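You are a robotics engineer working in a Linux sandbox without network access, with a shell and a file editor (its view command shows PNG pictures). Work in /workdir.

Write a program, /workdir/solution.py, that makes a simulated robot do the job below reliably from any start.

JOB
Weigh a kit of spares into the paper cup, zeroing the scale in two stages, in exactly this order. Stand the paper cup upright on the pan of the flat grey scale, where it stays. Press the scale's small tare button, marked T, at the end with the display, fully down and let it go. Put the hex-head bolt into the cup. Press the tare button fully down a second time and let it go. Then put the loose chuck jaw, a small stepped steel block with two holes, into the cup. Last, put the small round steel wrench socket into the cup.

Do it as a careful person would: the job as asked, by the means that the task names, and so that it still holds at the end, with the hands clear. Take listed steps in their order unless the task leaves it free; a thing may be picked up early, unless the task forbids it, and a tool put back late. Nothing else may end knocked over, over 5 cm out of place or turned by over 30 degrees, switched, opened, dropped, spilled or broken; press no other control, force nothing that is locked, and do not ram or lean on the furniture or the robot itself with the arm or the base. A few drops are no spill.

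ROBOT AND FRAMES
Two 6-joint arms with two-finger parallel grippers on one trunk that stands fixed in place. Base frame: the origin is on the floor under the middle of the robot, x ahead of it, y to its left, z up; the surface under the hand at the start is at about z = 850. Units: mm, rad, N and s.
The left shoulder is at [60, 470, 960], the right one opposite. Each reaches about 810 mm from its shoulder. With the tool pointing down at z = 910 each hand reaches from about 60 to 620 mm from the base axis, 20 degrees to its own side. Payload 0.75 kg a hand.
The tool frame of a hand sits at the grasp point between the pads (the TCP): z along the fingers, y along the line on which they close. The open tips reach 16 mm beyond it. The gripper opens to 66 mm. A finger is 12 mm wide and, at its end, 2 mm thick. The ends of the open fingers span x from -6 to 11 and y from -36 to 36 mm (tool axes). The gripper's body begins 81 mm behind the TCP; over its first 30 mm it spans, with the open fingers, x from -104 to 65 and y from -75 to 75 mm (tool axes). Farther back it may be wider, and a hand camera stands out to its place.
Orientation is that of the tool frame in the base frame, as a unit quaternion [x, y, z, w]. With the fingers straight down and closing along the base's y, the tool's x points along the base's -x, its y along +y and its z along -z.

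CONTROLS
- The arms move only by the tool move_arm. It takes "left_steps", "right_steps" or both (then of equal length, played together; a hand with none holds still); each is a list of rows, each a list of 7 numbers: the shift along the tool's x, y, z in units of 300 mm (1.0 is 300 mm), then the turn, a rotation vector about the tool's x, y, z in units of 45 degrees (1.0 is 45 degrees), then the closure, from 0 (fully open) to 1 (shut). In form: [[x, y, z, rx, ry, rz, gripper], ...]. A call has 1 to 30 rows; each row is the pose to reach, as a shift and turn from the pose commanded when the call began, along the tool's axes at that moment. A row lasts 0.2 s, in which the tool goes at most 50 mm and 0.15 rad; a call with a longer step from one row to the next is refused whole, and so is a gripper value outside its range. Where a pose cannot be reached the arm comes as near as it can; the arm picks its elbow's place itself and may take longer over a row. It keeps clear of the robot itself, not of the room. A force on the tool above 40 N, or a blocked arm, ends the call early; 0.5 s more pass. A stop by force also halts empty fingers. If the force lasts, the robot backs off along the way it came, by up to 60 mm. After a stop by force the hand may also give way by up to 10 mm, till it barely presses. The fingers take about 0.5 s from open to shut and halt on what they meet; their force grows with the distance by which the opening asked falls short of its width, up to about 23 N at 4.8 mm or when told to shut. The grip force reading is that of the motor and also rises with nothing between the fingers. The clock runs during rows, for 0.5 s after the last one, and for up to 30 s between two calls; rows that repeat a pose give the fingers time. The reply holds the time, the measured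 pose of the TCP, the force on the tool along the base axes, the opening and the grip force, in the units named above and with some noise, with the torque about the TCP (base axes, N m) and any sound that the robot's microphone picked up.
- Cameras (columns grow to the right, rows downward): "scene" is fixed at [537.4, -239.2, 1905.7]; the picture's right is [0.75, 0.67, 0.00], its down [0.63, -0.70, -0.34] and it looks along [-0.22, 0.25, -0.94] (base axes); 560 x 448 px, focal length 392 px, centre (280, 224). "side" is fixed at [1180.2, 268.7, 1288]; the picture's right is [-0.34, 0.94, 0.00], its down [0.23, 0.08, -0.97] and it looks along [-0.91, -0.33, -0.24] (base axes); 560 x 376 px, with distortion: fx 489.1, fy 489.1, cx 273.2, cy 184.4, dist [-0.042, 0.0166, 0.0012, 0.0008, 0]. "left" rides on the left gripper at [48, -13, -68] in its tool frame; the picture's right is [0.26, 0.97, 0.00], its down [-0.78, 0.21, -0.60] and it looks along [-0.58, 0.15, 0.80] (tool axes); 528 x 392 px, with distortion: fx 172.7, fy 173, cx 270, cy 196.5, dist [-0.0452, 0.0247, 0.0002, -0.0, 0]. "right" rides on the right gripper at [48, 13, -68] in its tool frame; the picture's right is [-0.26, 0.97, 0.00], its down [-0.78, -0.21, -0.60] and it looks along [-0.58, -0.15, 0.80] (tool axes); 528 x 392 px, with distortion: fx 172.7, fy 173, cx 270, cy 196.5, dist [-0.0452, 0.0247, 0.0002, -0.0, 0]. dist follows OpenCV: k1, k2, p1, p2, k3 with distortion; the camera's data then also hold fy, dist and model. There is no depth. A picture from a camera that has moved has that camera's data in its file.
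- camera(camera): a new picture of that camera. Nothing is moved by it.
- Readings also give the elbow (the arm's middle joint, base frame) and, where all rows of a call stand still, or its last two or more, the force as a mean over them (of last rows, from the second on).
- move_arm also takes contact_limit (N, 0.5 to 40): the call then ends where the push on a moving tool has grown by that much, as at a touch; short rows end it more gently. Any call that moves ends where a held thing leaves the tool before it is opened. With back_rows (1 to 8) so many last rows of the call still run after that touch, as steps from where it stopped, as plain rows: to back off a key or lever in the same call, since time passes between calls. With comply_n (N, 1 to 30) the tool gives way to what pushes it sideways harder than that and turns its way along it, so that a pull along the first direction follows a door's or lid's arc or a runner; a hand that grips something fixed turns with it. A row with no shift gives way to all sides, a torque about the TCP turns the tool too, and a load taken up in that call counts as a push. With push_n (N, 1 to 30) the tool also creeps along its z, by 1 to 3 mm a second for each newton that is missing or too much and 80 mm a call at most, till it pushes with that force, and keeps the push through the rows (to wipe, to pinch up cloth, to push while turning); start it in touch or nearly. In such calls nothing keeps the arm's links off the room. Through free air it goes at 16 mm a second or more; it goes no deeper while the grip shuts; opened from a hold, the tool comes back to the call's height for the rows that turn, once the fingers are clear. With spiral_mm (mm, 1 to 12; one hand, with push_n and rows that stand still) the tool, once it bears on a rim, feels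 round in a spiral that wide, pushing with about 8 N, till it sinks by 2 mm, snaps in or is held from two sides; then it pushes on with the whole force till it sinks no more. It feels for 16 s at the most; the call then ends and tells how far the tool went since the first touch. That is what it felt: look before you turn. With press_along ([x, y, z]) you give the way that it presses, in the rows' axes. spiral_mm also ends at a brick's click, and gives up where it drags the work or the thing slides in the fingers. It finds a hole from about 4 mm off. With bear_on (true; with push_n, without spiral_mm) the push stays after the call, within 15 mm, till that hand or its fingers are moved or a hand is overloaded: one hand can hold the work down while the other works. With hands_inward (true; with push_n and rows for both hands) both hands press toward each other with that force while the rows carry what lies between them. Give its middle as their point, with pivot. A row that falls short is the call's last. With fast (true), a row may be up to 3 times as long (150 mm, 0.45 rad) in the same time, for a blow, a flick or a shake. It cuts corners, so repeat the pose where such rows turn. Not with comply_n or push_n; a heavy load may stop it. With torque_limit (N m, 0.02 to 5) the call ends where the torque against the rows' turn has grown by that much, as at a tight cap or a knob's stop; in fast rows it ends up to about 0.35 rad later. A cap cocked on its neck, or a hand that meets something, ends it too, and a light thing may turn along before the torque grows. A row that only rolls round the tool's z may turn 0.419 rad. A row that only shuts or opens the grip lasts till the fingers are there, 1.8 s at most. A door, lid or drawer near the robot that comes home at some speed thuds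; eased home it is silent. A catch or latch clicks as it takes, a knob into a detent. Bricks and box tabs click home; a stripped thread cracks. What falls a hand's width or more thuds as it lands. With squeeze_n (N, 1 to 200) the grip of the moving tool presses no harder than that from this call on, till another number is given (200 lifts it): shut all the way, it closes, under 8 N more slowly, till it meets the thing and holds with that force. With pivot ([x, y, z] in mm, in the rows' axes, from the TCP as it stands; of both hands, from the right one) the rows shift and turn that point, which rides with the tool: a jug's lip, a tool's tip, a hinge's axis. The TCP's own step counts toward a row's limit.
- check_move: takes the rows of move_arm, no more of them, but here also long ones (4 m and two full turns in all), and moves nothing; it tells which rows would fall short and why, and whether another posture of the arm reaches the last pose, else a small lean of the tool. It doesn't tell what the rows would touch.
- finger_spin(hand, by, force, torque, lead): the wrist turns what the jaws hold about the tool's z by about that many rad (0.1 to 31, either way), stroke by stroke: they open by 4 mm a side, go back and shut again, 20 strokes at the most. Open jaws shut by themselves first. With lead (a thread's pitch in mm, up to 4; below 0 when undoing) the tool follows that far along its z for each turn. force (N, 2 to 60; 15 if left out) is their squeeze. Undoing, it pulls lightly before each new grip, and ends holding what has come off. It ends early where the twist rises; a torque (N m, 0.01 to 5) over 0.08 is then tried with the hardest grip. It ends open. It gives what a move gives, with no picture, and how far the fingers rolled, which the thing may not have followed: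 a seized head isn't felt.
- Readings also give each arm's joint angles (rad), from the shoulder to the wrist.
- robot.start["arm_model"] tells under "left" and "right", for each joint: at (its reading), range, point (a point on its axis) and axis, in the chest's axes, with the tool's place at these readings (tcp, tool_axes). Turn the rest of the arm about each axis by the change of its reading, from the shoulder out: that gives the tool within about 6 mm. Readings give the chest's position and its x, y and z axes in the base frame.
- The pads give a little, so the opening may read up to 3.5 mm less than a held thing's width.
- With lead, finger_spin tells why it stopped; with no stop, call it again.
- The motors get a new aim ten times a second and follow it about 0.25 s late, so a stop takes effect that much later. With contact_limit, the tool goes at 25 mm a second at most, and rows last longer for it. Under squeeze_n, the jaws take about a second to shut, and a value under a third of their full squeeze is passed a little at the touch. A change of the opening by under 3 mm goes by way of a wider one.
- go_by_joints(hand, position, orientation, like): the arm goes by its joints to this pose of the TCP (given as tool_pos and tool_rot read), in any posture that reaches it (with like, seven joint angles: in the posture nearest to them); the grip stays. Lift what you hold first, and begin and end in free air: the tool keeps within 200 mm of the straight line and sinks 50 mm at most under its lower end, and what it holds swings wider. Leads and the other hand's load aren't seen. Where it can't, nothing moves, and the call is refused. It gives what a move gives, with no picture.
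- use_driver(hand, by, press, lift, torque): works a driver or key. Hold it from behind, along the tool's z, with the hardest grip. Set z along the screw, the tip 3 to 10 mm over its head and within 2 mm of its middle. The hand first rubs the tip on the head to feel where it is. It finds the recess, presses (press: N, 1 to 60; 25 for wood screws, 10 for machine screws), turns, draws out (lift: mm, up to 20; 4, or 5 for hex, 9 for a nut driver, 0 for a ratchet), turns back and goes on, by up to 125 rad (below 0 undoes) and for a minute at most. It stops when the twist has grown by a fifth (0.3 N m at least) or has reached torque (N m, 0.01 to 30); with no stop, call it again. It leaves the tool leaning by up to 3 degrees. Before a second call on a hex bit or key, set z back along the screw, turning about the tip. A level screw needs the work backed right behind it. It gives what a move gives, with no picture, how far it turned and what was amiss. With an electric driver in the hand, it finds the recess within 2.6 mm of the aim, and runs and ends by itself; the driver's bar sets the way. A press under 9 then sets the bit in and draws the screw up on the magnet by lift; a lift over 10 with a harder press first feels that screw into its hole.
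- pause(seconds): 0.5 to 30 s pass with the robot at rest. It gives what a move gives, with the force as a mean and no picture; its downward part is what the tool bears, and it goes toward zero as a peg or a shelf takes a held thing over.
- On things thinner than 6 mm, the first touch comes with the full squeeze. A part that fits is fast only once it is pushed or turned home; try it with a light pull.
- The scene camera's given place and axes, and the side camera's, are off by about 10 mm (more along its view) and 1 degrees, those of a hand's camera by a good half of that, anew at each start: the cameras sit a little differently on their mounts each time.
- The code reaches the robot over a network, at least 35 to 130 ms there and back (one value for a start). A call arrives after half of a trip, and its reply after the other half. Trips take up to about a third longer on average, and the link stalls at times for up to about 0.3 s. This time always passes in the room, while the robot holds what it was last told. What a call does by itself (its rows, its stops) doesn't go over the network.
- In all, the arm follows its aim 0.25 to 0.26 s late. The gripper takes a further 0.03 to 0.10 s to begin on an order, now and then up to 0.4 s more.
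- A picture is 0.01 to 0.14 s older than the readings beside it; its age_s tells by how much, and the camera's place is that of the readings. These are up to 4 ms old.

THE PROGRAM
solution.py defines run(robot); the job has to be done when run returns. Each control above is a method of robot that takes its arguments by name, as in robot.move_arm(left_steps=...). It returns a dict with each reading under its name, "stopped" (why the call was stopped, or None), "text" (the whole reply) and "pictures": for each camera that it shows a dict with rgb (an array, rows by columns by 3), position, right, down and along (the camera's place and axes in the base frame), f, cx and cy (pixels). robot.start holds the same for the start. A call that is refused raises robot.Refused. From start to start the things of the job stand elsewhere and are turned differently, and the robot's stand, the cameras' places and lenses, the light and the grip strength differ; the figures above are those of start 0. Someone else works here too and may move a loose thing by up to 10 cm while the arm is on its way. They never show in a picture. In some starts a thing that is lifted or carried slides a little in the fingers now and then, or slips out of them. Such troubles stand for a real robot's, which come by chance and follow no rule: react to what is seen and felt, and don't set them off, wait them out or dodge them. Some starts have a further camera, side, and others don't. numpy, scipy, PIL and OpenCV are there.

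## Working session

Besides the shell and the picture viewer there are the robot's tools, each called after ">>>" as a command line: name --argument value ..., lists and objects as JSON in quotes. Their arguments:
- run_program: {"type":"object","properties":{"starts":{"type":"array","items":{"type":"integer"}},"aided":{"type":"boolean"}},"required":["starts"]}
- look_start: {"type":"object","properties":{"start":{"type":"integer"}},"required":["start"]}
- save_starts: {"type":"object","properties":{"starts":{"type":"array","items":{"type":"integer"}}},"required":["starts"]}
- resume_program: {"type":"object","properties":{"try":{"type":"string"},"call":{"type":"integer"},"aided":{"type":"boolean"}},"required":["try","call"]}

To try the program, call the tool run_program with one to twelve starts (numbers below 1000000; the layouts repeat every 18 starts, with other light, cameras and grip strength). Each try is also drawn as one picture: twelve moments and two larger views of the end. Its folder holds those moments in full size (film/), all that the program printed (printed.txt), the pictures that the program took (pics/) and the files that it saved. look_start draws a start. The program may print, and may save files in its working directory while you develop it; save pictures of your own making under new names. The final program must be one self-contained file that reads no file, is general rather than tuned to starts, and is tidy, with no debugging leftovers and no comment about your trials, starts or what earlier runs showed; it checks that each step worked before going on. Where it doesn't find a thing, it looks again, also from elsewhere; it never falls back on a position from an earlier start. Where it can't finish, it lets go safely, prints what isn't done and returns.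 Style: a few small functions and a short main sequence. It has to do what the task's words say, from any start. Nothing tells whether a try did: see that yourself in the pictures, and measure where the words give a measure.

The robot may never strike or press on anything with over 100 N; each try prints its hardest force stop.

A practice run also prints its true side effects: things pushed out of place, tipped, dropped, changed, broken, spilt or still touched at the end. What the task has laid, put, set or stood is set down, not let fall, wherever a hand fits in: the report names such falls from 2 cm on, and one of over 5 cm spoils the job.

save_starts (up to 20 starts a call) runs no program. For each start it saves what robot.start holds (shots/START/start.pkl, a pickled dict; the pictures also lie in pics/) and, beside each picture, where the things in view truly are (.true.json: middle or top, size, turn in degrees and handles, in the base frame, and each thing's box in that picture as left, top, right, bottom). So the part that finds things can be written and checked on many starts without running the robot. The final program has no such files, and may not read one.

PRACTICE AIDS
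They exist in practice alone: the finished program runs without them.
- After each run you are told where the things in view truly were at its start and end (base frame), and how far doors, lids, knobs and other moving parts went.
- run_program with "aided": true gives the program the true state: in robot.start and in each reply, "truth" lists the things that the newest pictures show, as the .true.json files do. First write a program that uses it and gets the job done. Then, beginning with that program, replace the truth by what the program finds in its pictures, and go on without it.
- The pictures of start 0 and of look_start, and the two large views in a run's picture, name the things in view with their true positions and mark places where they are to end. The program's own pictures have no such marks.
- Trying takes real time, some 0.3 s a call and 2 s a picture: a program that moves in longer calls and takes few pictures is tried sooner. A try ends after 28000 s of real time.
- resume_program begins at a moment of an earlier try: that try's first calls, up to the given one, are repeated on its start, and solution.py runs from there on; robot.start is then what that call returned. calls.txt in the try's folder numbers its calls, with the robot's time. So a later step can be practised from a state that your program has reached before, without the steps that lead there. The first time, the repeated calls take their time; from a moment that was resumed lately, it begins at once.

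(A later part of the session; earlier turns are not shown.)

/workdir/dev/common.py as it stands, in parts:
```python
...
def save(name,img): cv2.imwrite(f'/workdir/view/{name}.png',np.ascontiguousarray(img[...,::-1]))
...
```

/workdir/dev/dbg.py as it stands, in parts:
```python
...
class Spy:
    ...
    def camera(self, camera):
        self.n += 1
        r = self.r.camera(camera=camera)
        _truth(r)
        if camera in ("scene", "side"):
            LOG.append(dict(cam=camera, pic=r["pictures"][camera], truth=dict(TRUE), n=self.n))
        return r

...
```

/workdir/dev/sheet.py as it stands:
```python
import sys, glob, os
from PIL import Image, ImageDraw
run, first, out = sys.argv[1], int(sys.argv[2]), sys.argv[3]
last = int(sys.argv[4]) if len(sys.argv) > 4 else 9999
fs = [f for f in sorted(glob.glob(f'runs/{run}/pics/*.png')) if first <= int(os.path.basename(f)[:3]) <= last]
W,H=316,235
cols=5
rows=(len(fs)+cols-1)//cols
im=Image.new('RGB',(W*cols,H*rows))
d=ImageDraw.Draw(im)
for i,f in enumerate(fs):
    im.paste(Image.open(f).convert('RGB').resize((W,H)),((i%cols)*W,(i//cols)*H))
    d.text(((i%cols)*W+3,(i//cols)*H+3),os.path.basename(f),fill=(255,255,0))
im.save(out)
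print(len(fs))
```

View /tmp/sheet102.png

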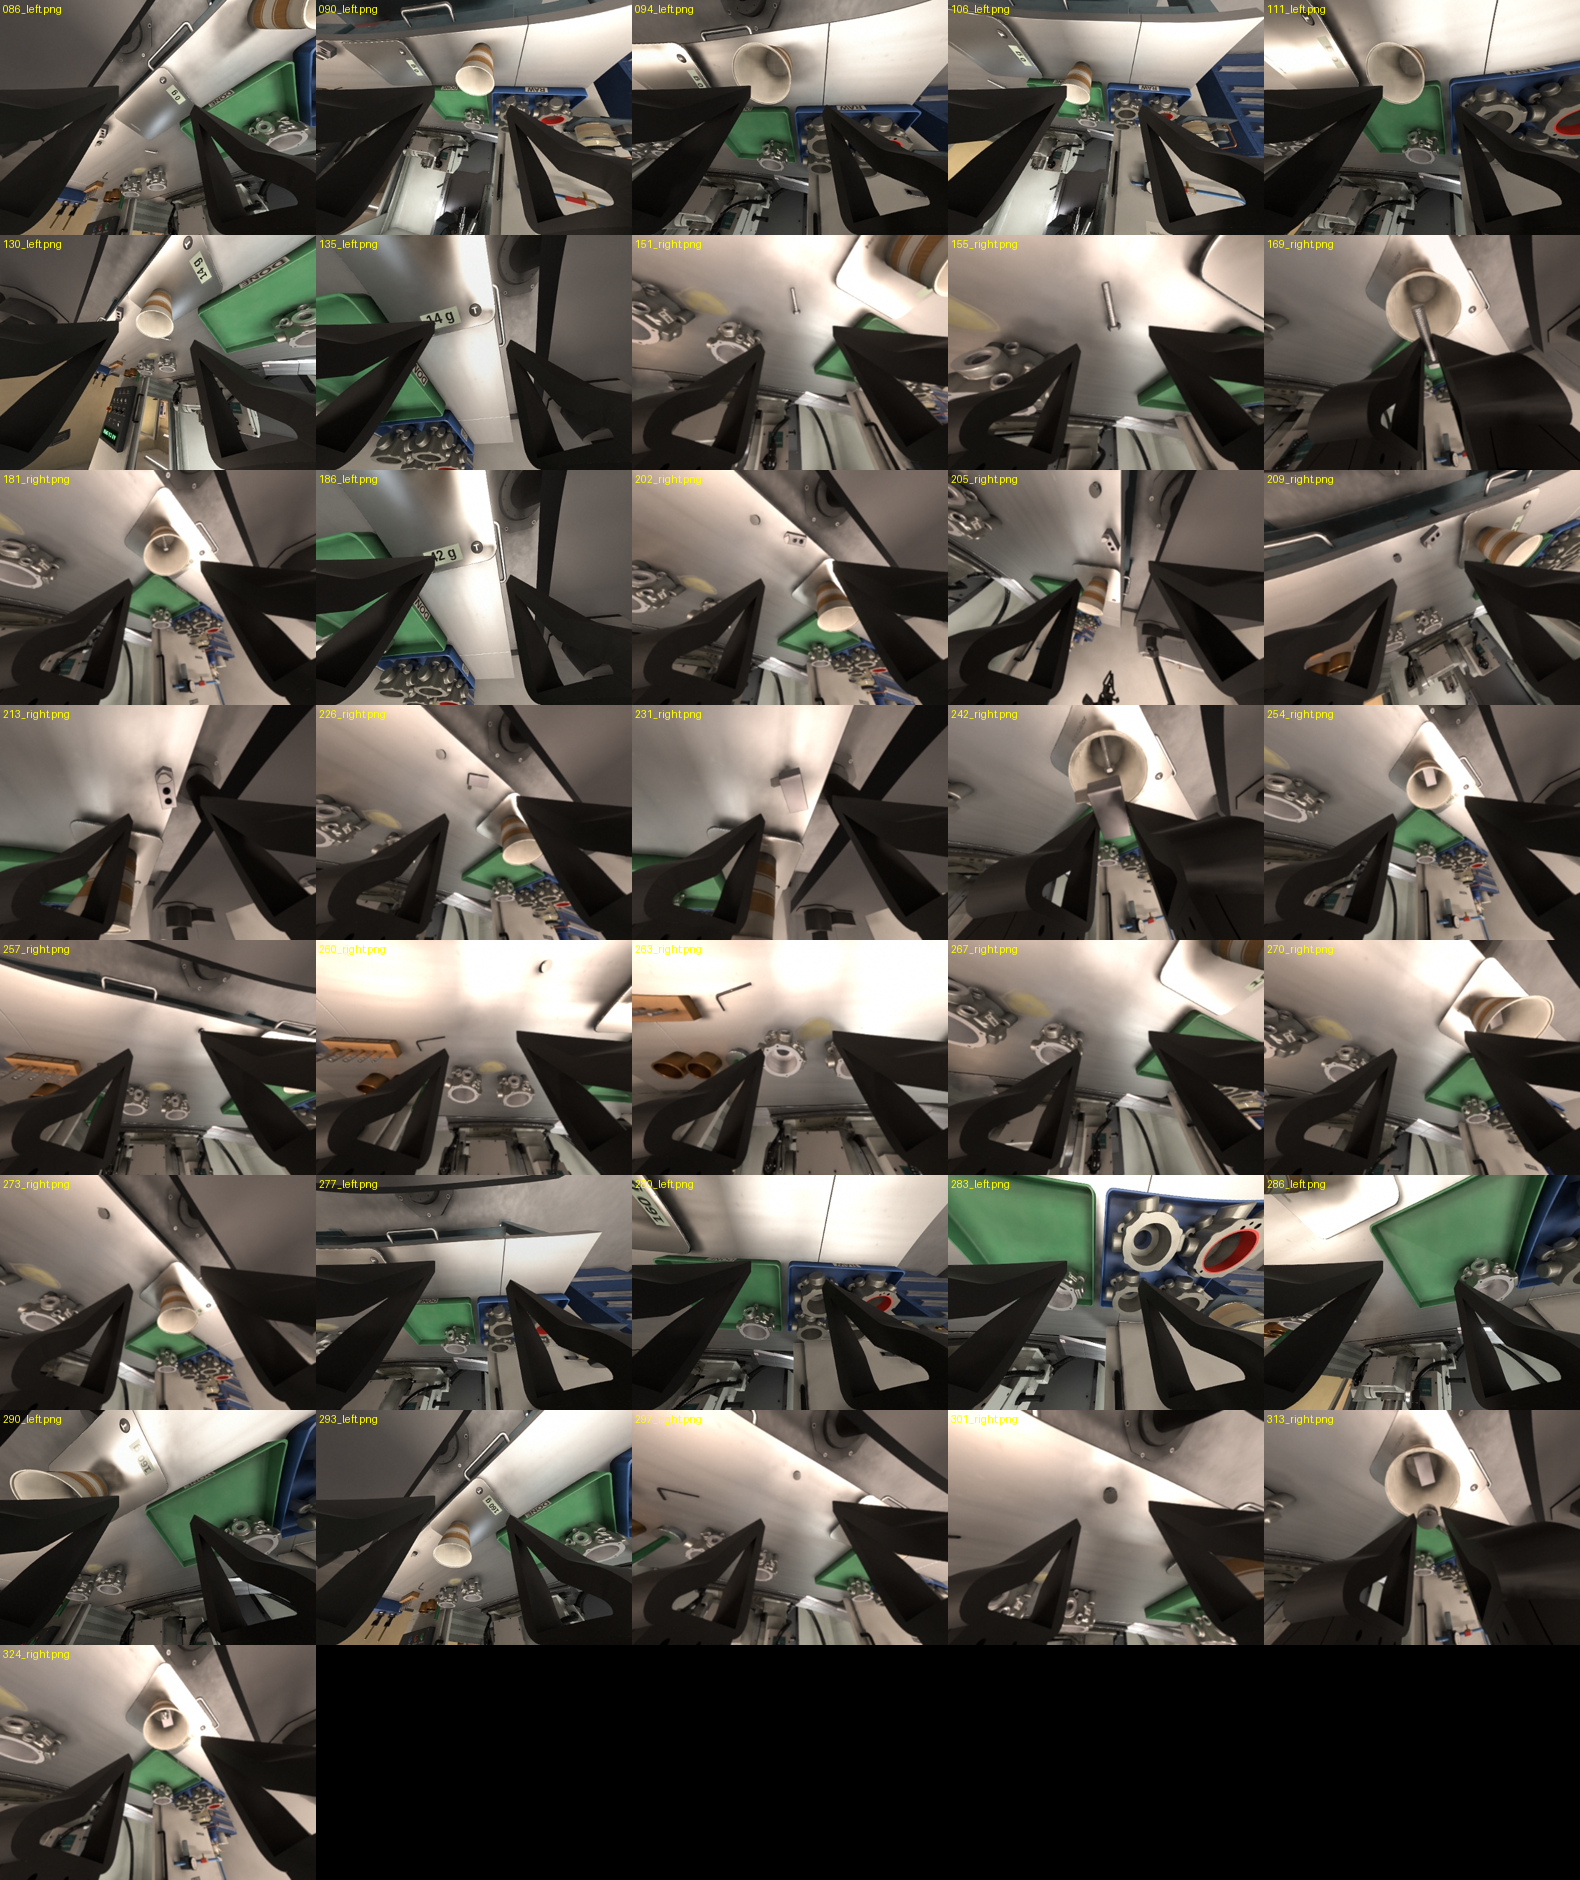

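View /tmp/sheet111.png

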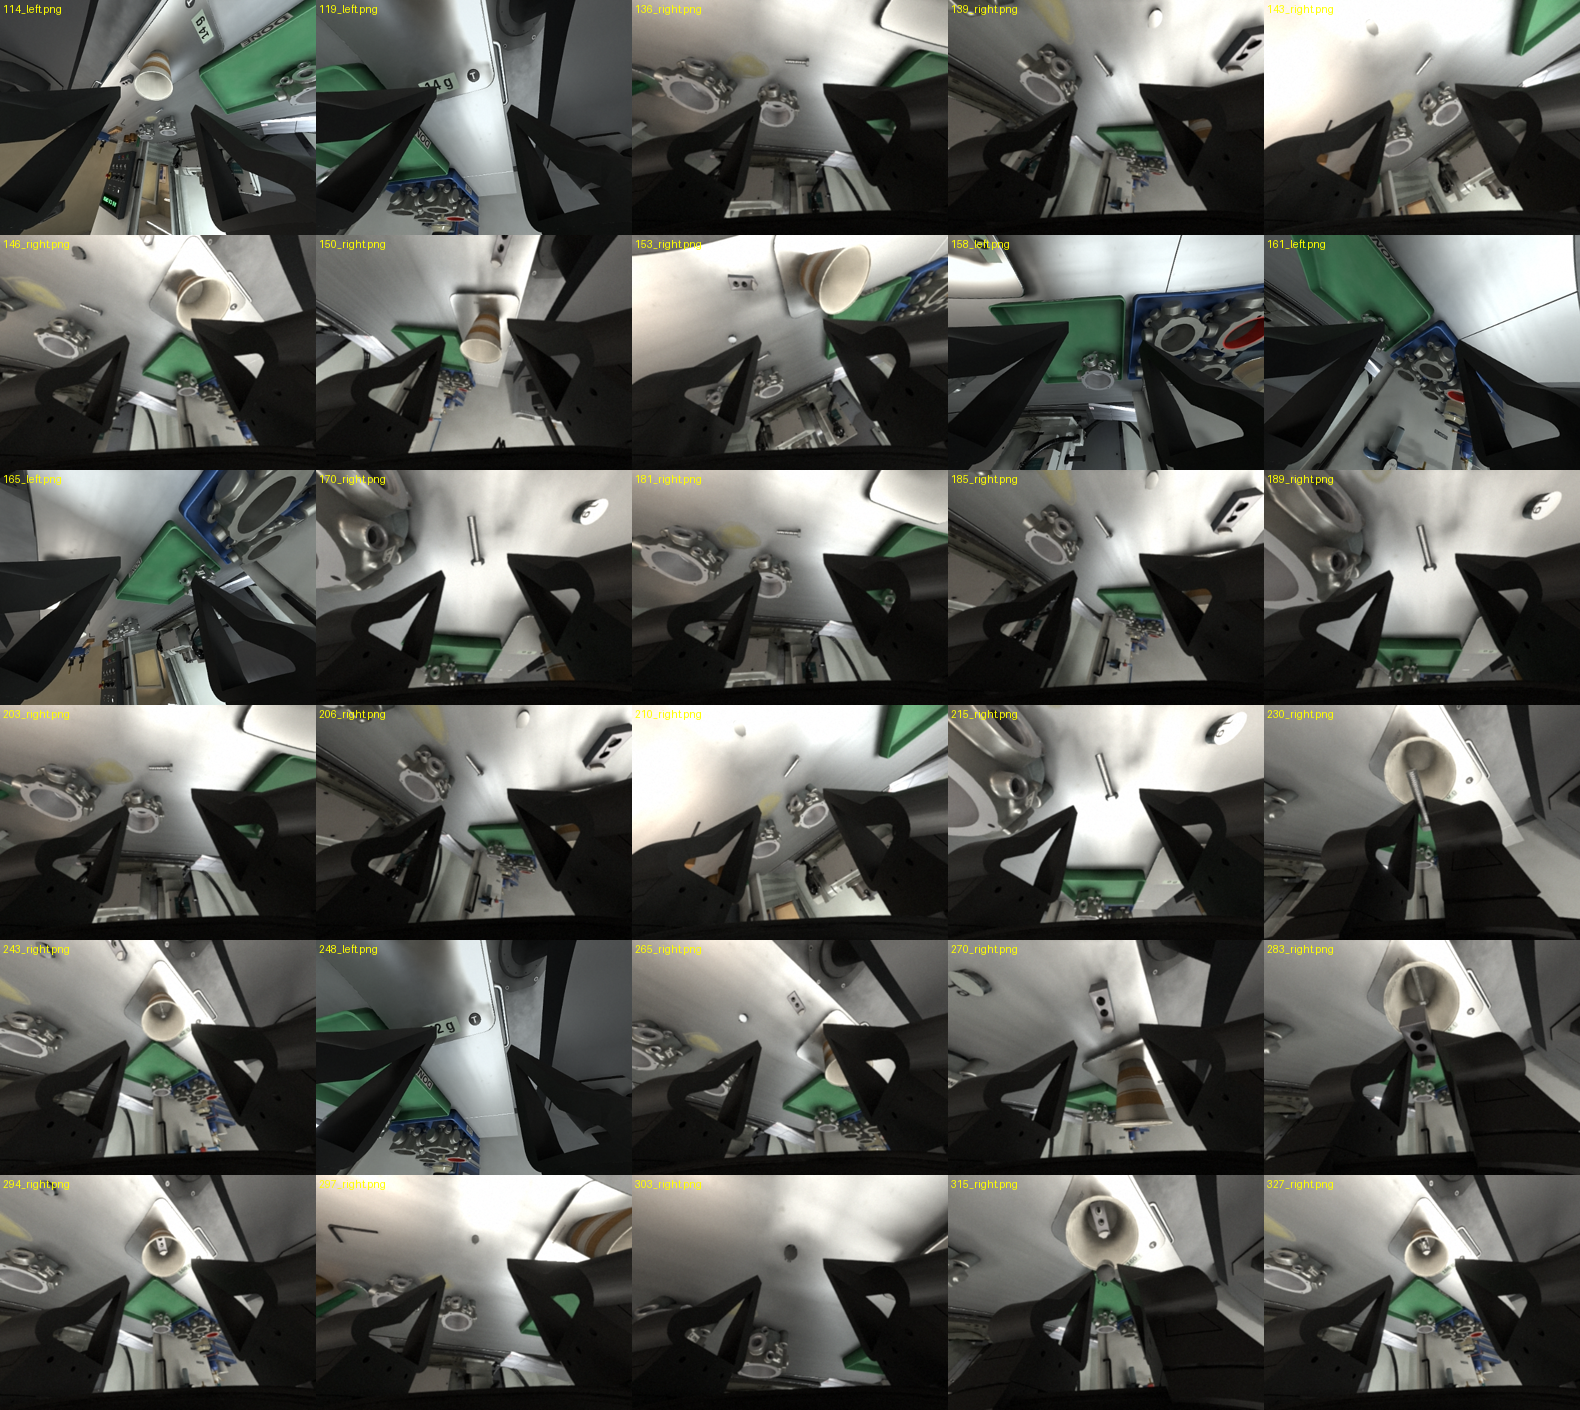

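```bash
cd /workdir && cat dev/dbg.py; echo ------; cat dev/s.py; echo -----; sed -n 138,200p runs/020_start111/calls.txt | awk '{printf "%s %s %s; ", $1,$2,$4}'
```

```text
# ======================= DEBUG =======================
import pickle, time, traceback
LOG, NOTES, TRUE, OFF = [], [], {}, np.zeros(3)
ALIAS = {"scale": "parts scale", "chuck jaw": "spare chuck jaw"}
np.set_printoptions(suppress=True, linewidth=200, precision=2)


def note(text):
    NOTES.append(str(text))


def _brief(t):
    return f"{t['name'][-6:]} {[int(c) for c in t['centre']]} yaw {t['yaw']:.0f} tilt {t['tilt']} z {[int(c) for c in t['foot_top_z']]}"


def _truth(r):
    for t in r.get("truth", []) or []:
        old = TRUE.get(t["name"])
        if old and t["name"] in ("paper cup", "bolt", "spare chuck jaw", "socket", "parts scale") and (norm(np.subtract(t["centre"], old["centre"])) > 2.5 or abs(t["tilt"] - old["tilt"]) > 2):
            note(f"  TRUE {_brief(t)}")
        TRUE[t["name"]] = t


def _wrap(owner, name, after):
    old = getattr(owner, name) if owner else globals()[name]

    def new(*a, **k):
        try:
            r = old(*a, **k)
        except Missed:
            if name in ("carry_cup", "pick", "carry_part", "release"):
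                note(f"MISSED in {name} #{SPY[0].n}")
            if name == "play":
                after(None, *a, **k)
            raise
        try:
            after(r, *a, **k)
        except Exception:
            note("dbg " + traceback.format_exc()[-300:])
        return r
    setattr(owner, name, new) if owner else globals().__setitem__(name, new)


def _move(r, self, tips, axes, *a, **k):
    p, A = self.pose()
    note(f"    {self.side[0]} to {np.round(tips - OFF)} err {(p - tips).round(1)} {np.degrees(Rot.from_matrix(A @ axes.T).as_rotvec()).round(1)} F {np.round(self.reading[self.side + '_wrist_force'])} gap {self.gap} t {self.reading['clock']} #{self.robot.n}")


def _play(r, self, rows, **k):
    extra = [l for l in self.reading["text"].split("\n") if l and not l.startswith(("left_", "right_", "chest", "clock", "left joints", "right joints", "stops so far"))]
    if extra or self.reading["stopped"]:
        note(f"  !! #{self.robot.n} {self.reading['stopped'] or ''} {extra}"[:200])


def _look(v, self):
    v.id = len(LOG)
    LOG.append(dict(cam=self.side, pic=v.picture, joints=v.joints, flaws=self.flaws.copy(), lens=self.lens, gap=float(self.gap), position=v.position, axes=v.axes, truth=dict(TRUE), n=self.robot.n, off=OFF.copy()))


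def _sight(found, view, thing, centre, half, level):
    t = TRUE.get(ALIAS.get(thing.name, thing.name))
    if not t:
        return note(f"  see {getattr(view, 'id', 'S')} {thing.name[-6:]} h{half} " + " ".join(f"{s:.2f} {p.round(1)}" for s, p in found[:2]))
    if thing is SCALE and found and half > 200:
        OFF[:2] = found[0][1][:2] - t["centre"][:2]
    true = np.r_[np.add(t["centre"], OFF)[:2], t["foot_top_z"][0], np.radians(t["yaw"] - 180 * (thing is SCALE))]
    hit = [(s, p) for s, p in found if norm(p[:2] - true[:2]) < 25]
    miss = [(s, p) for s, p in found if norm(p[:2] - true[:2]) >= 25]
    text = f"{'  ' * (half == 200)}  see {getattr(view, 'id', 'S')} {thing.name[-6:]}{[i or '' for L in (JAW, SOCKET) for i, x in enumerate(L) if x is thing and i] or ''} h{half}"
    if hit:
        d = hit[0][1] - true
        text += f" HIT {hit[0][0]:.2f} {d[:3].round(1)} {(np.degrees(d[3]) + 180) % 360 - 180:.0f}"
    if miss:
        text += f" false {miss[0][0]:.2f} {(miss[0][1][:2] - OFF[:2]).round()}"
    note(text + (f" off {OFF}" if thing is SCALE else ""))


_wrap(Arm, "move", _move)
_wrap(Arm, "play", _play)
_wrap(Arm, "look", _look)
_wrap(Arm, "grip", lambda r, self, gap, *a: note(f"  grip {gap:.0f} -> {self.gap} #{self.robot.n}"))
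_wrap(Arm, "calibrate", lambda r, self, scale: note(f"  cal {r} {np.degrees(self.flaws[[0, 1, 3, 4, 5, 6]]).round(1)} {self.flaws[7:10].round()} {np.degrees(self.flaws[10:]).round(1)}"))
_wrap(None, "sightings", _sight)
_wrap(None, "refine", lambda r, view, shape, pose, rise=0: rise == 5 and note(f"  panel{r[0]:.2f}{(on(r[1], BUTTON) - OFF - TRUE.get('parts scale tare button', {}).get('centre', 0)).round().astype(int)}"))
_wrap(Bench, "survey", lambda r, self, shift: note(f"SURVEY {shift}"))
_wrap(Bench, "free_attitude", lambda A, self, arm, tips, *a: note(f"    plan lean {np.degrees(np.arccos(min(1, -A[2, 2]))):.0f} side {np.degrees(A[2, 1]):.0f}"))
for _n in ("find_scale", "carry_cup", "stand_cup", "press_tare", "push", "pick", "carry_part", "release", "put_in"):
    if _n in globals():
        _wrap(None, _n, lambda r, *a, _n=_n: note(f"{_n.upper()} {r if isinstance(r, bool) else ''} #{SPY[0].n}"))
SPY, ARMS, FAKE, FRACTION = [], [], {}, 0.5
_wrap(Arm, "__init__", lambda r, self, *a: ARMS.append(self))


class Spy:
    def __init__(self, robot):
        self.r, self.start, self.Refused, self.n = robot, robot.start, robot.Refused, 0
        SPY.append(self)
        _truth(robot.start)

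    def move_arm(self, **k):
        self.n += 1
        arm = [a for a in ARMS if f"{a.side}_steps" in k][0]
        if arm.load and FAKE.get(arm.load.name):
            FAKE[arm.load.name] -= 1
            if not FAKE[arm.load.name]:
                rows = k[f"{arm.side}_steps"]
                cut = rows[:max(1, int(len(rows) * FRACTION))]
                note(f"FAKESLIP {arm.load.name}")
                k[f"{arm.side}_steps"] = (cut + [cut[-1][:6] + [0.25]] * 2 + [cut[-1]] * 2)[-30:]
        return self.r.move_arm(**k)

    def camera(self, camera):
        self.n += 1
        r = self.r.camera(camera=camera)
        _truth(r)
        if camera in ("scene", "side"):
            LOG.append(dict(cam=camera, pic=r["pictures"][camera], truth=dict(TRUE), n=self.n))
        return r

    def pause(self, **k):
        self.n += 1
        return self.r.pause(**k)

    def __getattr__(self, k):
        self.n += 1
        return getattr(self.r, k)


_run = run


def run(robot):
    t = time.time()
    try:
        _run(Spy(robot))
    except Exception:
        note(traceback.format_exc())
        print(traceback.format_exc()[-600:])
    finally:
        note(f"real {time.time() - t:.0f} cpu {time.process_time():.0f}")
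        pickle.dump(dict(log=LOG, start=robot.start), open("log.pkl", "wb"))
        open("notes.txt", "w").write("\n".join(NOTES))
------
# compact summary of runs
import sys,re,glob
for pat in sys.argv[1:]:
  for d in sorted(glob.glob(f'/workdir/runs/{pat}*')):
    out=[]
    for l in open(d+'/notes.txt').read().split('\n'):
        if l.startswith('    '): continue
        l=re.sub(r'\s+',' ',l).strip().replace('[ ','[').replace(' ]',']')
        m=re.match(r'see (\S+) (.*?) h(\d+)(?: HIT (\S+) \[(.*?)\] (\S+))?(?: false (\S+) (\[.*?\]))?',l)
        if m:
            o=f"{m[1]}{''.join(re.findall(r'\[.\]',m[2]))}:{m[4] or 'none'}"
            if m[7] and float(m[7])>min(.28,float(m[4] or 0)-.12): o+=f"(F{m[7]}{m[8]})"
            out.append(o.replace('0.','.'))
        elif l.startswith('grip 0'): out.append('g'+l.split()[3])
        elif l.startswith('grip') or l.startswith('cal True'): pass
        elif 'click' in l: out.append('click')
        elif l.startswith('!!'): out.append('!'+('reach' if 'out of reach' in l else 'F40' if '40 N' in l else l[2:110])+l.split()[1])
        elif l.startswith('TRUE'):
            m=re.match(r'TRUE (.*?) \[(.*?)\] yaw (\S+) tilt (\S+)',l); out.append(f"<{m[1][-3:]} {m[2].replace(' ','')} t{m[4]}>")
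        elif re.match(r'PUSH True|PICK|RELEASE|CARRY_|FIND_SCALE',l): pass
        elif re.match(r'(PUT_IN|STAND_CUP|PRESS_TARE)',l): out.append(l.split()[0][:4]+'|')
        else: out.append(l[:200])
    print(d.split('/')[-1],' '.join(out)[:int(__import__('os').environ.get('W',1300))],'\n')
-----
138 265.2 pause; 139 265.2 camera; 140 270.9 move_arm; 141 274.3 move_arm; 142 275.7 move_arm; 143 276.7 pause; 144 276.8 camera; 145 279.5 move_arm; 146 280.3 move_arm; 147 281.3 move_arm; 148 282.1 move_arm; 149 282.9 move_arm; 150 284.6 move_arm; 151 285.8 move_arm; 152 288.6 move_arm; 153 289.7 pause; 154 289.7 camera; 155 294.2 move_arm; 156 295.3 pause; 157 295.4 camera; 158 298.9 move_arm; 159 300.5 move_arm; 160 301.6 pause; 161 301.7 camera; 162 304.6 move_arm; 163 305.4 move_arm; 164 306.3 move_arm; 165 307.1 move_arm; 166 307.9 move_arm; 167 309.2 move_arm; 168 310.2 move_arm; 169 311.3 move_arm; 170 313.1 move_arm; 171 314.1 move_arm; 172 317.0 move_arm; 173 318.1 pause; 174 318.1 camera; 175 322.7 move_arm; 176 323.8 pause; 177 323.8 camera; 178 329.4 move_arm; 179 330.5 pause; 180 330.5 camera; 181 336.8 move_arm; 182 338.1 move_arm; 183 338.9 move_arm; 184 340.0 pause; 185 340.1 camera; 186 342.9 move_arm; 187 343.9 move_arm; 188 344.9 move_arm; 189 345.9 move_arm; 190 346.6 move_arm; 191 347.6 move_arm; 192 349.0 move_arm; 193 350.0 move_arm; 194 352.8 move_arm; 195 355.8 move_arm; 196 356.6 move_arm; 197 357.4 move_arm; 198 358.4 pause; 199 358.5 camera; 200 360.3 move_arm; 
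```

```bash
cd /workdir && python3 dev/sheet.py 020_start109 112 /tmp/sheet109.png && python3 dev/sheet.py 020_start101 113 /tmp/sheet101.png && python3 -c "
from PIL import Image
a,b=Image.open('/tmp/sheet109.png'),Image.open('/tmp/sheet101.png')
im=Image.new('RGB',(a.width,a.height+b.height)); im.paste(a,(0,0)); im.paste(b,(0,a.height)); im.resize((im.width*4//5,im.height*4//5)).save('/tmp/sheet109_101.png')"
```

```text
23
17
```

View /tmp/sheet109_101.png

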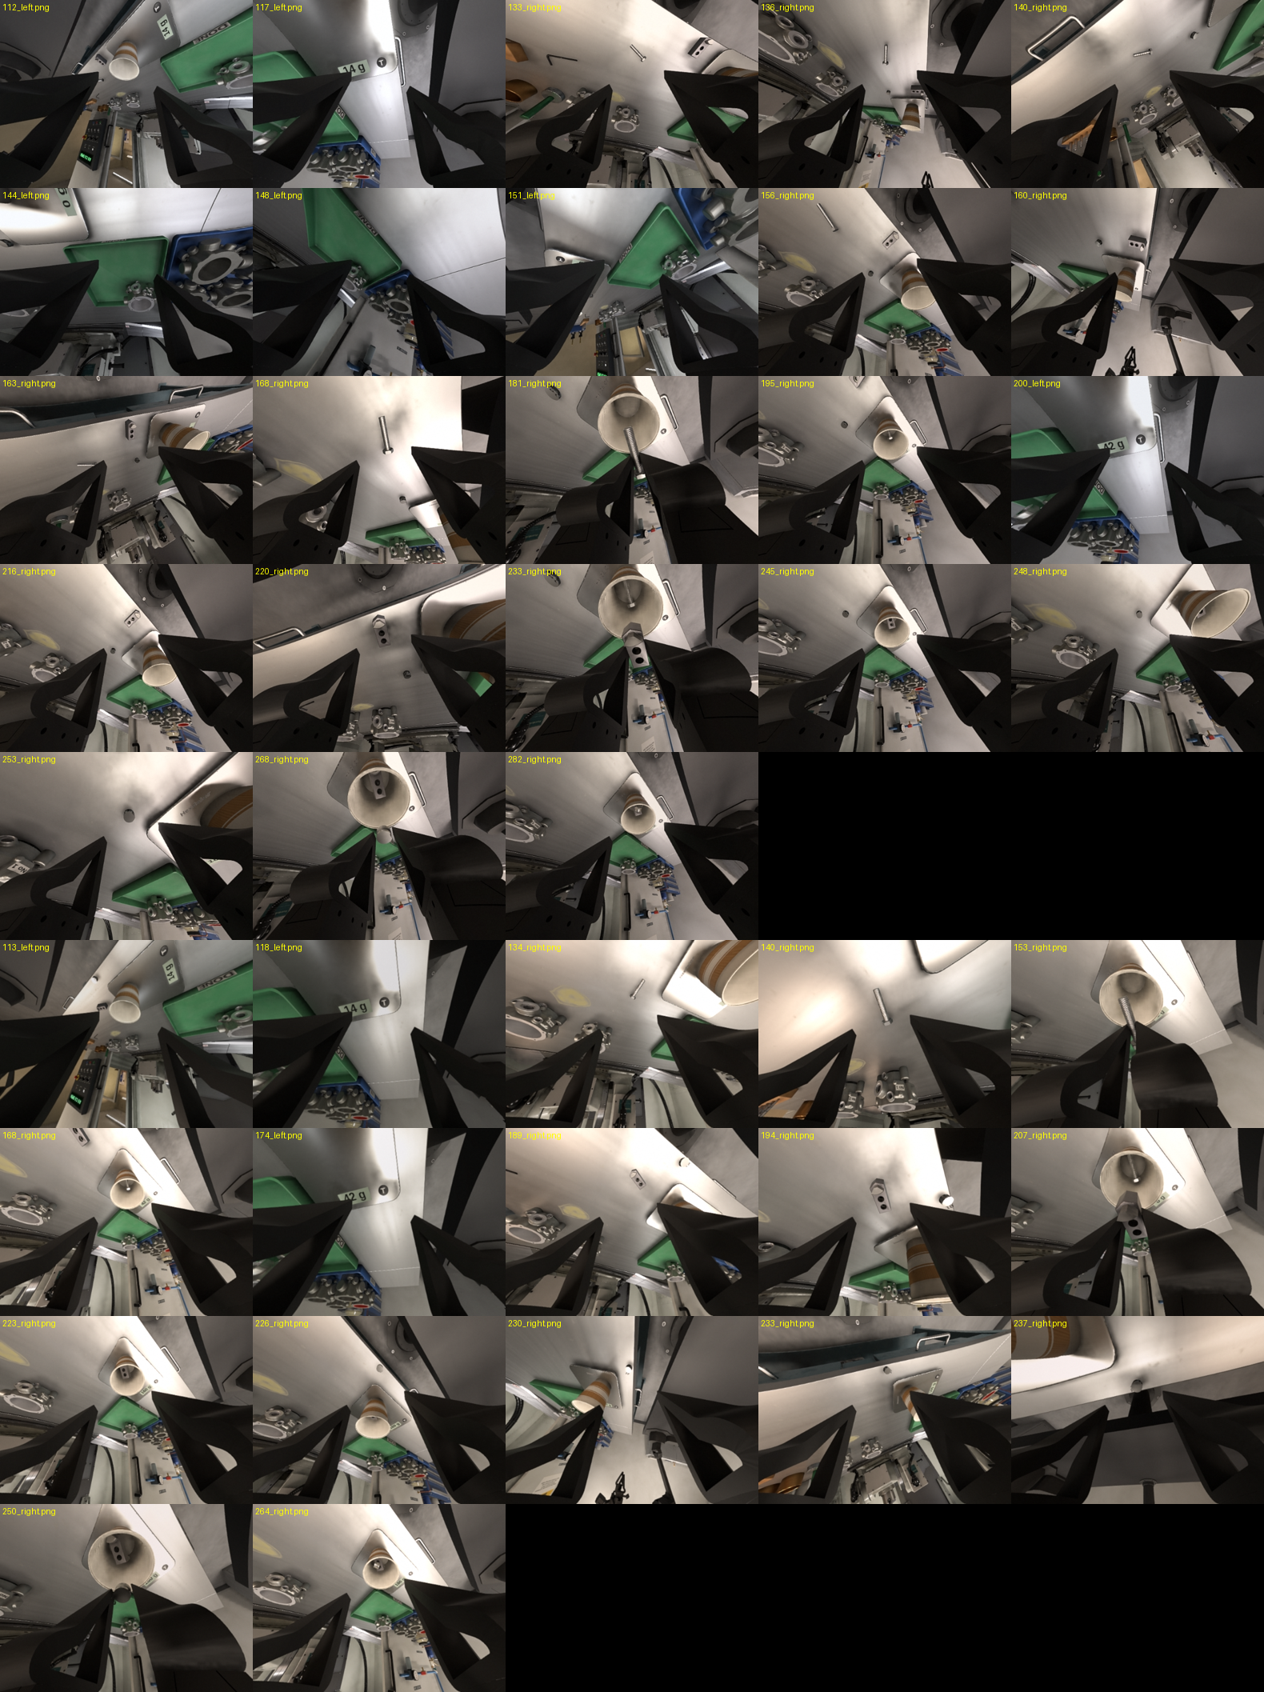

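```bash
cd /workdir && cp dev/sol.py dev/sol_run020.py && cat dev/sol.py dev/dbg.py > solution.py
```

```text
(no output)
```

>>> run_program --starts '[111,102]' --aided true

```text
start 111: the program ran to its end; ended at 428 s after 250 calls; force stops 0; side effects: none; picture: runs/021_start111/film.png
truly, at the start (base frame, mm): paper cup middle [341.0, 337.0, 906.0], turned 176.0 degrees; parts scale pan top [372.0, 32.0, 868.0], turned -180.0 degrees; parts scale tare button middle [317.0, 136.0, 869.0], slid to -0.0 (shut 0.0, open 2.0); bolt middle [557.0, -189.0, 859.0], turned -80.0 degrees; spare chuck jaw middle [337.0, -134.0, 868.0], turned -108.0 degrees; socket middle [443.0, -227.0, 864.0], turned 78.0 degrees; parts scale middle [372.0, 50.0, 859.0], turned -180.0 degrees
truly, at the end (base frame, mm): paper cup middle [355.0, 8.0, 924.0], turned 149.0 degrees; parts scale pan top [372.0, 32.0, 868.0], turned 180.0 degrees; parts scale tare button middle [317.0, 136.0, 869.0], slid to -0.0 (shut 0.0, open 2.0); bolt middle [354.0, 8.0, 891.0], turned -122.0 degrees; spare chuck jaw middle [352.0, 4.0, 914.0], turned -125.0 degrees; socket middle [347.0, -7.0, 930.0], turned 174.0 degrees; raw casting middle [537.0, 477.0, 898.0], turned -87.0 degrees; hex key middle [522.0, -500.0, 852.0], turned -78.0 degrees; red-marked casting middle [536.0, 614.0, 898.0], turned -92.0 degrees; pin gauge middle [537.0, -626.0, 893.0], turned -90.0 degrees
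truly, parts that move: parts scale tare button slides from 0 (shut) to 2 (open) mm: -0 at the start, -0 to 2 on the way, -0 at the end; left table drawer slides from 0 (shut) to 320 (open) mm: 0 at the start, 0 to 0 on the way, 0 at the end; right table drawer slides from 0 (shut) to 320 (open) mm: 0 at the start, 0 to 0 on the way, 0 at the end

start 102: the program ran to its end; ended at 374 s after 219 calls; force stops 0; side effects: none; picture: runs/021_start102/film.png
truly, at the start (base frame, mm): paper cup middle [338.0, 368.0, 906.0], turned 91.0 degrees; parts scale pan top [362.0, 32.0, 868.0], turned -180.0 degrees; parts scale tare button middle [307.0, 136.0, 869.0], slid to -0.0 (shut 0.0, open 2.0); bolt middle [511.0, -113.0, 859.0], turned -146.0 degrees; spare chuck jaw middle [301.0, -148.0, 868.0], turned 116.0 degrees; socket middle [323.0, -236.0, 864.0], turned -48.0 degrees; parts scale middle [362.0, 50.0, 859.0], turned -180.0 degrees; hex key middle [512.0, -500.0, 852.0], turned -78.0 degrees; pin gauge middle [527.0, -626.0, 893.0], turned -90.0 degrees; pin gauge middle [527.0, -658.0, 893.0], turned -90.0 degrees; pin gauge block middle [527.0, -690.0, 865.0], turned -90.0 degrees; machined pump housing middle [639.0, -400.0, 894.0], turned -114.0 degrees
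truly, at the end (base frame, mm): paper cup middle [359.0, 10.0, 924.0], turned 69.0 degrees; parts scale pan top [362.0, 32.0, 868.0], turned -180.0 degrees; parts scale tare button middle [307.0, 136.0, 869.0], slid to -0.0 (shut 0.0, open 2.0); bolt middle [357.0, 11.0, 890.0], turned -125.0 degrees; spare chuck jaw middle [366.0, 2.0, 911.0], turned 53.0 degrees; socket middle [346.0, 17.0, 913.0], turned -51.0 degrees; raw casting middle [527.0, 477.0, 898.0], turned -87.0 degrees; hex key middle [512.0, -500.0, 852.0], turned -78.0 degrees; red-marked casting middle [526.0, 614.0, 898.0], turned -92.0 degrees
truly, parts that move: parts scale tare button slides from 0 (shut) to 2 (open) mm: -0 at the start, -0 to 2 on the way, -0 at the end; left table drawer slides from 0 (shut) to 320 (open) mm: 0 at the start, 0 to 0 on the way, 0 at the end; right table drawer slides from 0 (shut) to 320 (open) mm: 0 at the start, 0 to 0 on the way, 0 at the end
```

```bash
cd /workdir && cp dev/sol.py solution.py && W=2500 python3 dev/s.py 021_start111 021_start102; grep -n -E "PRESS_TARE|MISSED|PICK" runs/021_start111/notes.txt | head; grep -E "cal " runs/021_start111/notes.txt
```

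```text
021_start111 S:.55 SURVEY 0 23:.74 24:.71 g2.1 <cup 356,10,924 t0> 25:.71 STAN| panel0.87[0 -2 5] g0.0 click PRES| 27:.44 28:.41 29:.38 30:none(F.02[362. -3.]) 31:none(F.16[279. -21.]) 32:none(F.21[31. -56.]) 33:none(F.18[301. 467.]) 34:none(F.23[263. 416.]) 35:none(F.16[27. 549.]) 36:.65 g8.4 <olt 353,10,1026 t10> 37:.58 g0.0 !reach#164 <olt 355,10,892 t4> 38:.47 PUT_| panel0.90[-1 -2 5] g0.0 click PRES| 40:.66 41:.59 g20.4 <jaw 360,6,1027 t2> 42:.44 g0.0 !reach#214 !reach#215 !reach#216 <jaw 352,4,914 t12> 43:.50 PUT_| 44:.83 45:.60 g24.3 <ket 357,12,1033 t14> 46:.51 g0.0 !reach#246 <ket 347,-7,930 t102> 47:.49 PUT_| real 701 cpu 152 

021_start102 S:.49 SURVEY 0 23:.70 24:.64 g3.1 !reach#91 <cup 360,13,924 t0> 25:.74 STAN| panel0.87[1 -2 4] g0.0 click PRES| 27:.47 28:.50 !reach#116 29:.42 g8.6 <olt 353,6,1033 t10> 30:.64 g0.0 !reach#138 <olt 358,11,890 t3> 31:.49 PUT_| panel0.86[0 -2 4] g0.0 click PRES| 33:.44 34:.46 g20.4 <jaw 352,6,1034 t14> 35:.63 g0.0 !reach#186 <jaw 365,2,911 t23> 36:.46 PUT_| 37:.78 38:.66 g23.3 <ket 356,10,1033 t14> 39:.60 g0.0 !reach#215 <ket 346,17,913 t71> 40:.50 PUT_| real 640 cpu 149 

84:PRESS_TARE  #109
129:PICK  #149
170:PRESS_TARE  #183
197:PICK  #197
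250:PICK  #231
  cal True [ 0.9  1.4  0.2 -5.3 -0.2 -2. ] [ -2. -15.  10.] [ 0.2 -0.3  0.1]
  cal True [-0.9  1.2  0.  -1.7  0.6  3.8] [-12.   1.  12.] [ 0.2 -0.4  0.2]
```

```bash
cd /workdir && sed -n 84,130p runs/021_start111/notes.txt | grep -v "see " | tail -22 | cut -c1-150; cat > solution.py <<'EOF'
def run(robot):
    s = robot.start
    for k in ("clock", "right_tool_pos", "right_tool_rot", "right_wrist_force", "right_finger_gap", "right_grasp_force", "right_joint angles", "stopped"):
        print(k, s.get(k))
    print([l for l in s["text"].split("\n") if not l.startswith(("left_", "right_", "chest", "clock"))])
    r = robot.camera(camera="right")
    print([(t["name"], t["centre"]) for t in r.get("truth", [])])
EOF
```

```text
    r to [ 483. -232. 1022.] err [  0.9   3.9 -12.1] [-0.   1.7  0.9] F [16. 10.  4.] gap 66.0 t 203.1 #114
    r to [ 483. -232. 1022.] err [-0.3  1.5  0.2] [ 0.1 -0.   0.5] F [14.  7.  1.] gap 66.0 t 209.6 #117
    r to [ 378.  -60. 1057.] err [ 2.8 -2.2  9.8] [-0.7 -3.  -1.5] F [-15. -20. -14.] gap 66.0 t 215.2 #120
    r to [ 342. -104. 1040.] err [ 0.4  5.2 -9.5] [-1.1  2.   1.4] F [10. 15.  4.] gap 66.0 t 220.6 #123
    r to [ 342. -104. 1040.] err [ 1.9 -0.3  0.4] [ 0.3 -0.2 -0.1] F [12. 14.  4.] gap 66.0 t 228.3 #126
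    r to [ 249. -418. 1152.] err [-8.2 -6.   5.1] [ 1.3  0.7 -1.2] F [ 1.  1. -9.] gap 66.0 t 234.6 #129
    l to [ 313.  469. 1040.] err [-7.1  1.8 11.2] [-0.2 -0.4 -2.5] F [-0. -1.  6.] gap 65.7 t 236.0 #130
    l to [ 233.  467. 1022.] err [1.7 0.8 0.5] [0.7 1.1 1. ] F [6. 3. 8.] gap 65.7 t 242.4 #133
    l to [ 233.  467. 1022.] err [ 2.1 -1.2  0.7] [ 0.2 -0.9  0.5] F [5. 2. 5.] gap 65.7 t 250.1 #136
    l to [ 260.  416. 1150.] err [ 3.  -1.5 -3.4] [-0.4 -1.4 -0.1] F [-7.  1. -9.] gap 65.7 t 256.4 #139
    plan lean 4 side -3
    r to [ 552. -195. 1004.] err [ 2.  -6.1 -5. ] [-0.8 -1.1 -0.2] F [-13.  -8.  -3.] gap 66.0 t 259.9 #140
    r to [ 554. -192.  909.] err [ 2.2  0.1 -5.2] [-0.7  0.7  0.9] F [21. 11.  4.] gap 66.0 t 261.2 #141
    plan lean 4 side -3
    r to [ 552. -194.  894.] err [ -2.9   2.2 -10.8] [-0.   1.   0.8] F [29. 16.  1.] gap 30.0 t 264.8 #144
    r to [ 552. -194.  879.] err [-1.5  0.2  0.9] [0.3 0.1 0.1] F [27. 16.  1.] gap 30.0 t 265.5 #145
    r to [ 552. -194.  864.] err [ 2.8 -0.3  9.3] [ 0.5 -1.1 -0.1] F [17. 10.  2.] gap 30.0 t 266.5 #146
    r to [ 552. -194.  854.] err [ 3.1  1.2 17.3] [ 0.4 -1.5 -0.3] F [4. 3. 6.] gap 30.0 t 267.5 #147
    r to [ 552. -194.  854.] err [-1.8 -0.2 -0.2] [-0.  -0.2  0.2] F [4. 3. 5.] gap 30.0 t 268.3 #148
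  grip 0 -> 8.4 #149
PICK  #149
    r to [ 552. -194.  914.] err [ 0.4 -0.  -3.6] [-0.4  0.7 -0.1] F [-23. -13.  -7.] gap 8.4 t 270.9 #150
```

>>> resume_program --try "020_start111" --call 149 --aided true

```text
start 111: the program crashed; ended at 283 s after 1 calls; force stops 0; side effects: none; picture: runs/022_start111/film.png
truly, at the start (base frame, mm): paper cup middle [341.0, 337.0, 906.0], turned 176.0 degrees; parts scale pan top [372.0, 32.0, 868.0], turned -180.0 degrees; parts scale tare button middle [317.0, 136.0, 869.0], slid to -0.0 (shut 0.0, open 2.0); bolt middle [557.0, -189.0, 859.0], turned -80.0 degrees; spare chuck jaw middle [337.0, -134.0, 868.0], turned -108.0 degrees; socket middle [443.0, -227.0, 864.0], turned 78.0 degrees; parts scale middle [372.0, 50.0, 859.0], turned -180.0 degrees
truly, at the end (base frame, mm): paper cup middle [358.0, 8.0, 924.0], turned 151.0 degrees; parts scale pan top [372.0, 32.0, 868.0], turned -180.0 degrees; parts scale tare button middle [317.0, 136.0, 869.0], slid to -0.0 (shut 0.0, open 2.0); bolt middle [557.0, -189.0, 859.0], turned -80.0 degrees; spare chuck jaw middle [337.0, -134.0, 868.0], turned -108.0 degrees; socket middle [443.0, -227.0, 864.0], turned 78.0 degrees; machined pump housing middle [669.0, -221.0, 894.0], turned -84.0 degrees; machined pump housing middle [649.0, -400.0, 894.0], turned -114.0 degrees; parts scale middle [372.0, 50.0, 859.0], turned -180.0 degrees; hex key middle [522.0, -500.0, 852.0], turned -78.0 degrees; right table drawer middle [432.0, -460.0, 726.0], slid to 0.0 (shut 0.0, open 320.0); raw casting middle [537.0, 477.0, 898.0], turned -87.0 degrees; plug gauge middle [692.0, -550.0, 912.0], turned -90.0 degrees; parts tray middle [609.0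, 225.0, 867.0], turned -90.0 degrees; left table drawer middle [432.0, 190.0, 726.0], slid to 0.0 (shut 0.0, open 320.0); red-marked casting middle [536.0, 614.0, 898.0], turned -92.0 degrees
truly, parts that move: parts scale tare button slides from 0 (shut) to 2 (open) mm: -0 at the start, -0 to 2 on the way, -0 at the end; left table drawer slides from 0 (shut) to 320 (open) mm: 0 at the start, 0 to 0 on the way, 0 at the end; right table drawer slides from 0 (shut) to 320 (open) mm: 0 at the start, 0 to 0 on the way, 0 at the end
clock 282.9
right_tool_pos [557.7, -183.2, 879.5]
right_tool_rot [0.791, -0.608, -0.008, -0.06]
right_wrist_force [-16.1, -8.8, -3.1]
right_finger_gap 30.0
right_grasp_force 0.0
right_joint angles [0.501, 0.806, 0.0, 0.922, 0.065, 1.311, -1.344]
stopped None
["right joints allow a turn about the tool's z of: [4.363, -1.571]"]
Traceback (most recent call last):
  File "solution.py", line 7, in run
    print([(t["name"], t["centre"]) for t in r.get("truth", [])])
                       ~^^^^^^^^^^
KeyError: 'centre'
```

>>> resume_program --try "020_start111" --call 167 --aided true

```text
start 111: the program crashed; ended at 309 s after 1 calls; force stops 0; side effects: bolt is still touched; picture: runs/023_start111/film.png
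truly, at the start (base frame, mm): paper cup middle [341.0, 337.0, 906.0], turned 176.0 degrees; parts scale pan top [372.0, 32.0, 868.0], turned -180.0 degrees; parts scale tare button middle [317.0, 136.0, 869.0], slid to -0.0 (shut 0.0, open 2.0); bolt middle [557.0, -189.0, 859.0], turned -80.0 degrees; spare chuck jaw middle [337.0, -134.0, 868.0], turned -108.0 degrees; socket middle [443.0, -227.0, 864.0], turned 78.0 degrees; parts scale middle [372.0, 50.0, 859.0], turned -180.0 degrees
truly, at the end (base frame, mm): paper cup middle [358.0, 8.0, 924.0], turned 151.0 degrees; parts scale pan top [372.0, 32.0, 868.0], turned -180.0 degrees; parts scale tare button middle [317.0, 136.0, 869.0], slid to -0.0 (shut 0.0, open 2.0); bolt middle [559.0, -189.0, 859.0], turned -77.0 degrees; spare chuck jaw middle [337.0, -134.0, 868.0], turned -108.0 degrees; socket middle [443.0, -227.0, 864.0], turned 78.0 degrees; machined pump housing middle [669.0, -221.0, 894.0], turned -84.0 degrees; machined pump housing middle [649.0, -400.0, 894.0], turned -114.0 degrees; parts scale middle [372.0, 50.0, 859.0], turned -180.0 degrees; hex key middle [522.0, -500.0, 852.0], turned -78.0 degrees; right table drawer middle [432.0, -460.0, 726.0], slid to 0.0 (shut 0.0, open 320.0); plug gauge middle [692.0, -550.0, 912.0], turned -90.0 degrees; raw casting middle [537.0, 477.0, 898.0], turned -87.0 degrees; parts tray middle [609.0, 225.0, 867.0], turned -90.0 degrees; left table drawer middle [432.0, 190.0, 726.0], slid to 0.0 (shut 0.0, open 320.0); red-marked casting middle [536.0, 614.0, 898.0], turned -92.0 degrees
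truly, parts that move: parts scale tare button slides from 0 (shut) to 2 (open) mm: -0 at the start, -0 to -0 on the way, -0 at the end; right table drawer slides from 0 (shut) to 320 (open) mm: 0 at the start, 0 to 0 on the way, 0 at the end; left table drawer slides from 0 (shut) to 320 (open) mm: 0 at the start, 0 to 0 on the way, 0 at the end
clock 309.2
right_tool_pos [557.4, -182.2, 879.8]
right_tool_rot [0.791, -0.608, -0.011, -0.058]
right_wrist_force [16.5, 8.7, 2.7]
right_finger_gap 0.0
right_grasp_force 18.9
right_joint angles [0.501, 0.812, 0.0, 0.909, 0.068, 1.323, -1.344]
stopped stopped in row 2 (right hand): the held thing left the tool; the commanded pose is now the measured one
["right joints allow a turn about the tool's z of: [4.363, -1.571]", 'stopped in row 2 (right hand): the held thing left the tool; the commanded pose is now the measured one']
Traceback (most recent call last):
  File "solution.py", line 7, in run
    print([(t["name"], t["centre"]) for t in r.get("truth", [])])
                       ~^^^^^^^^^^
KeyError: 'centre'
```

```bash
cd /workdir && cp dev/sol.py solution.py; ls runs | tail -4; for d in $(ls -d runs/* | tail -2); do echo $d; cat $d/printed.txt | cut -c1-400; ls $d/pics; done
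```

```text
021_start102
021_start111
022_start111
023_start111
runs/022_start111
clock 282.9
right_tool_pos [557.7, -183.2, 879.5]
right_tool_rot [0.791, -0.608, -0.008, -0.06]
right_wrist_force [-16.1, -8.8, -3.1]
right_finger_gap 30.0
right_grasp_force 0.0
right_joint angles [0.501, 0.806, 0.0, 0.922, 0.065, 1.311, -1.344]
stopped None
["right joints allow a turn about the tool's z of: [4.363, -1.571]"]
Traceback (most recent call last):
  File "solution.py", line 7, in run
    print([(t["name"], t["centre"]) for t in r.get("truth", [])])
                       ~^^^^^^^^^^
KeyError: 'centre'
178_right.json
178_right.png
runs/023_start111
clock 309.2
right_tool_pos [557.4, -182.2, 879.8]
right_tool_rot [0.791, -0.608, -0.011, -0.058]
right_wrist_force [16.5, 8.7, 2.7]
right_finger_gap 0.0
right_grasp_force 18.9
right_joint angles [0.501, 0.812, 0.0, 0.909, 0.068, 1.323, -1.344]
stopped stopped in row 2 (right hand): the held thing left the tool; the commanded pose is now the measured one
["right joints allow a turn about the tool's z of: [4.363, -1.571]", 'stopped in row 2 (right hand): the held thing left the tool; the commanded pose is now the measured one']
Traceback (most recent call last):
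  File "solution.py", line 7, in run
    print([(t["name"], t["centre"]) for t in r.get("truth", [])])
                       ~^^^^^^^^^^
KeyError: 'centre'
199_right.json
199_right.png
```

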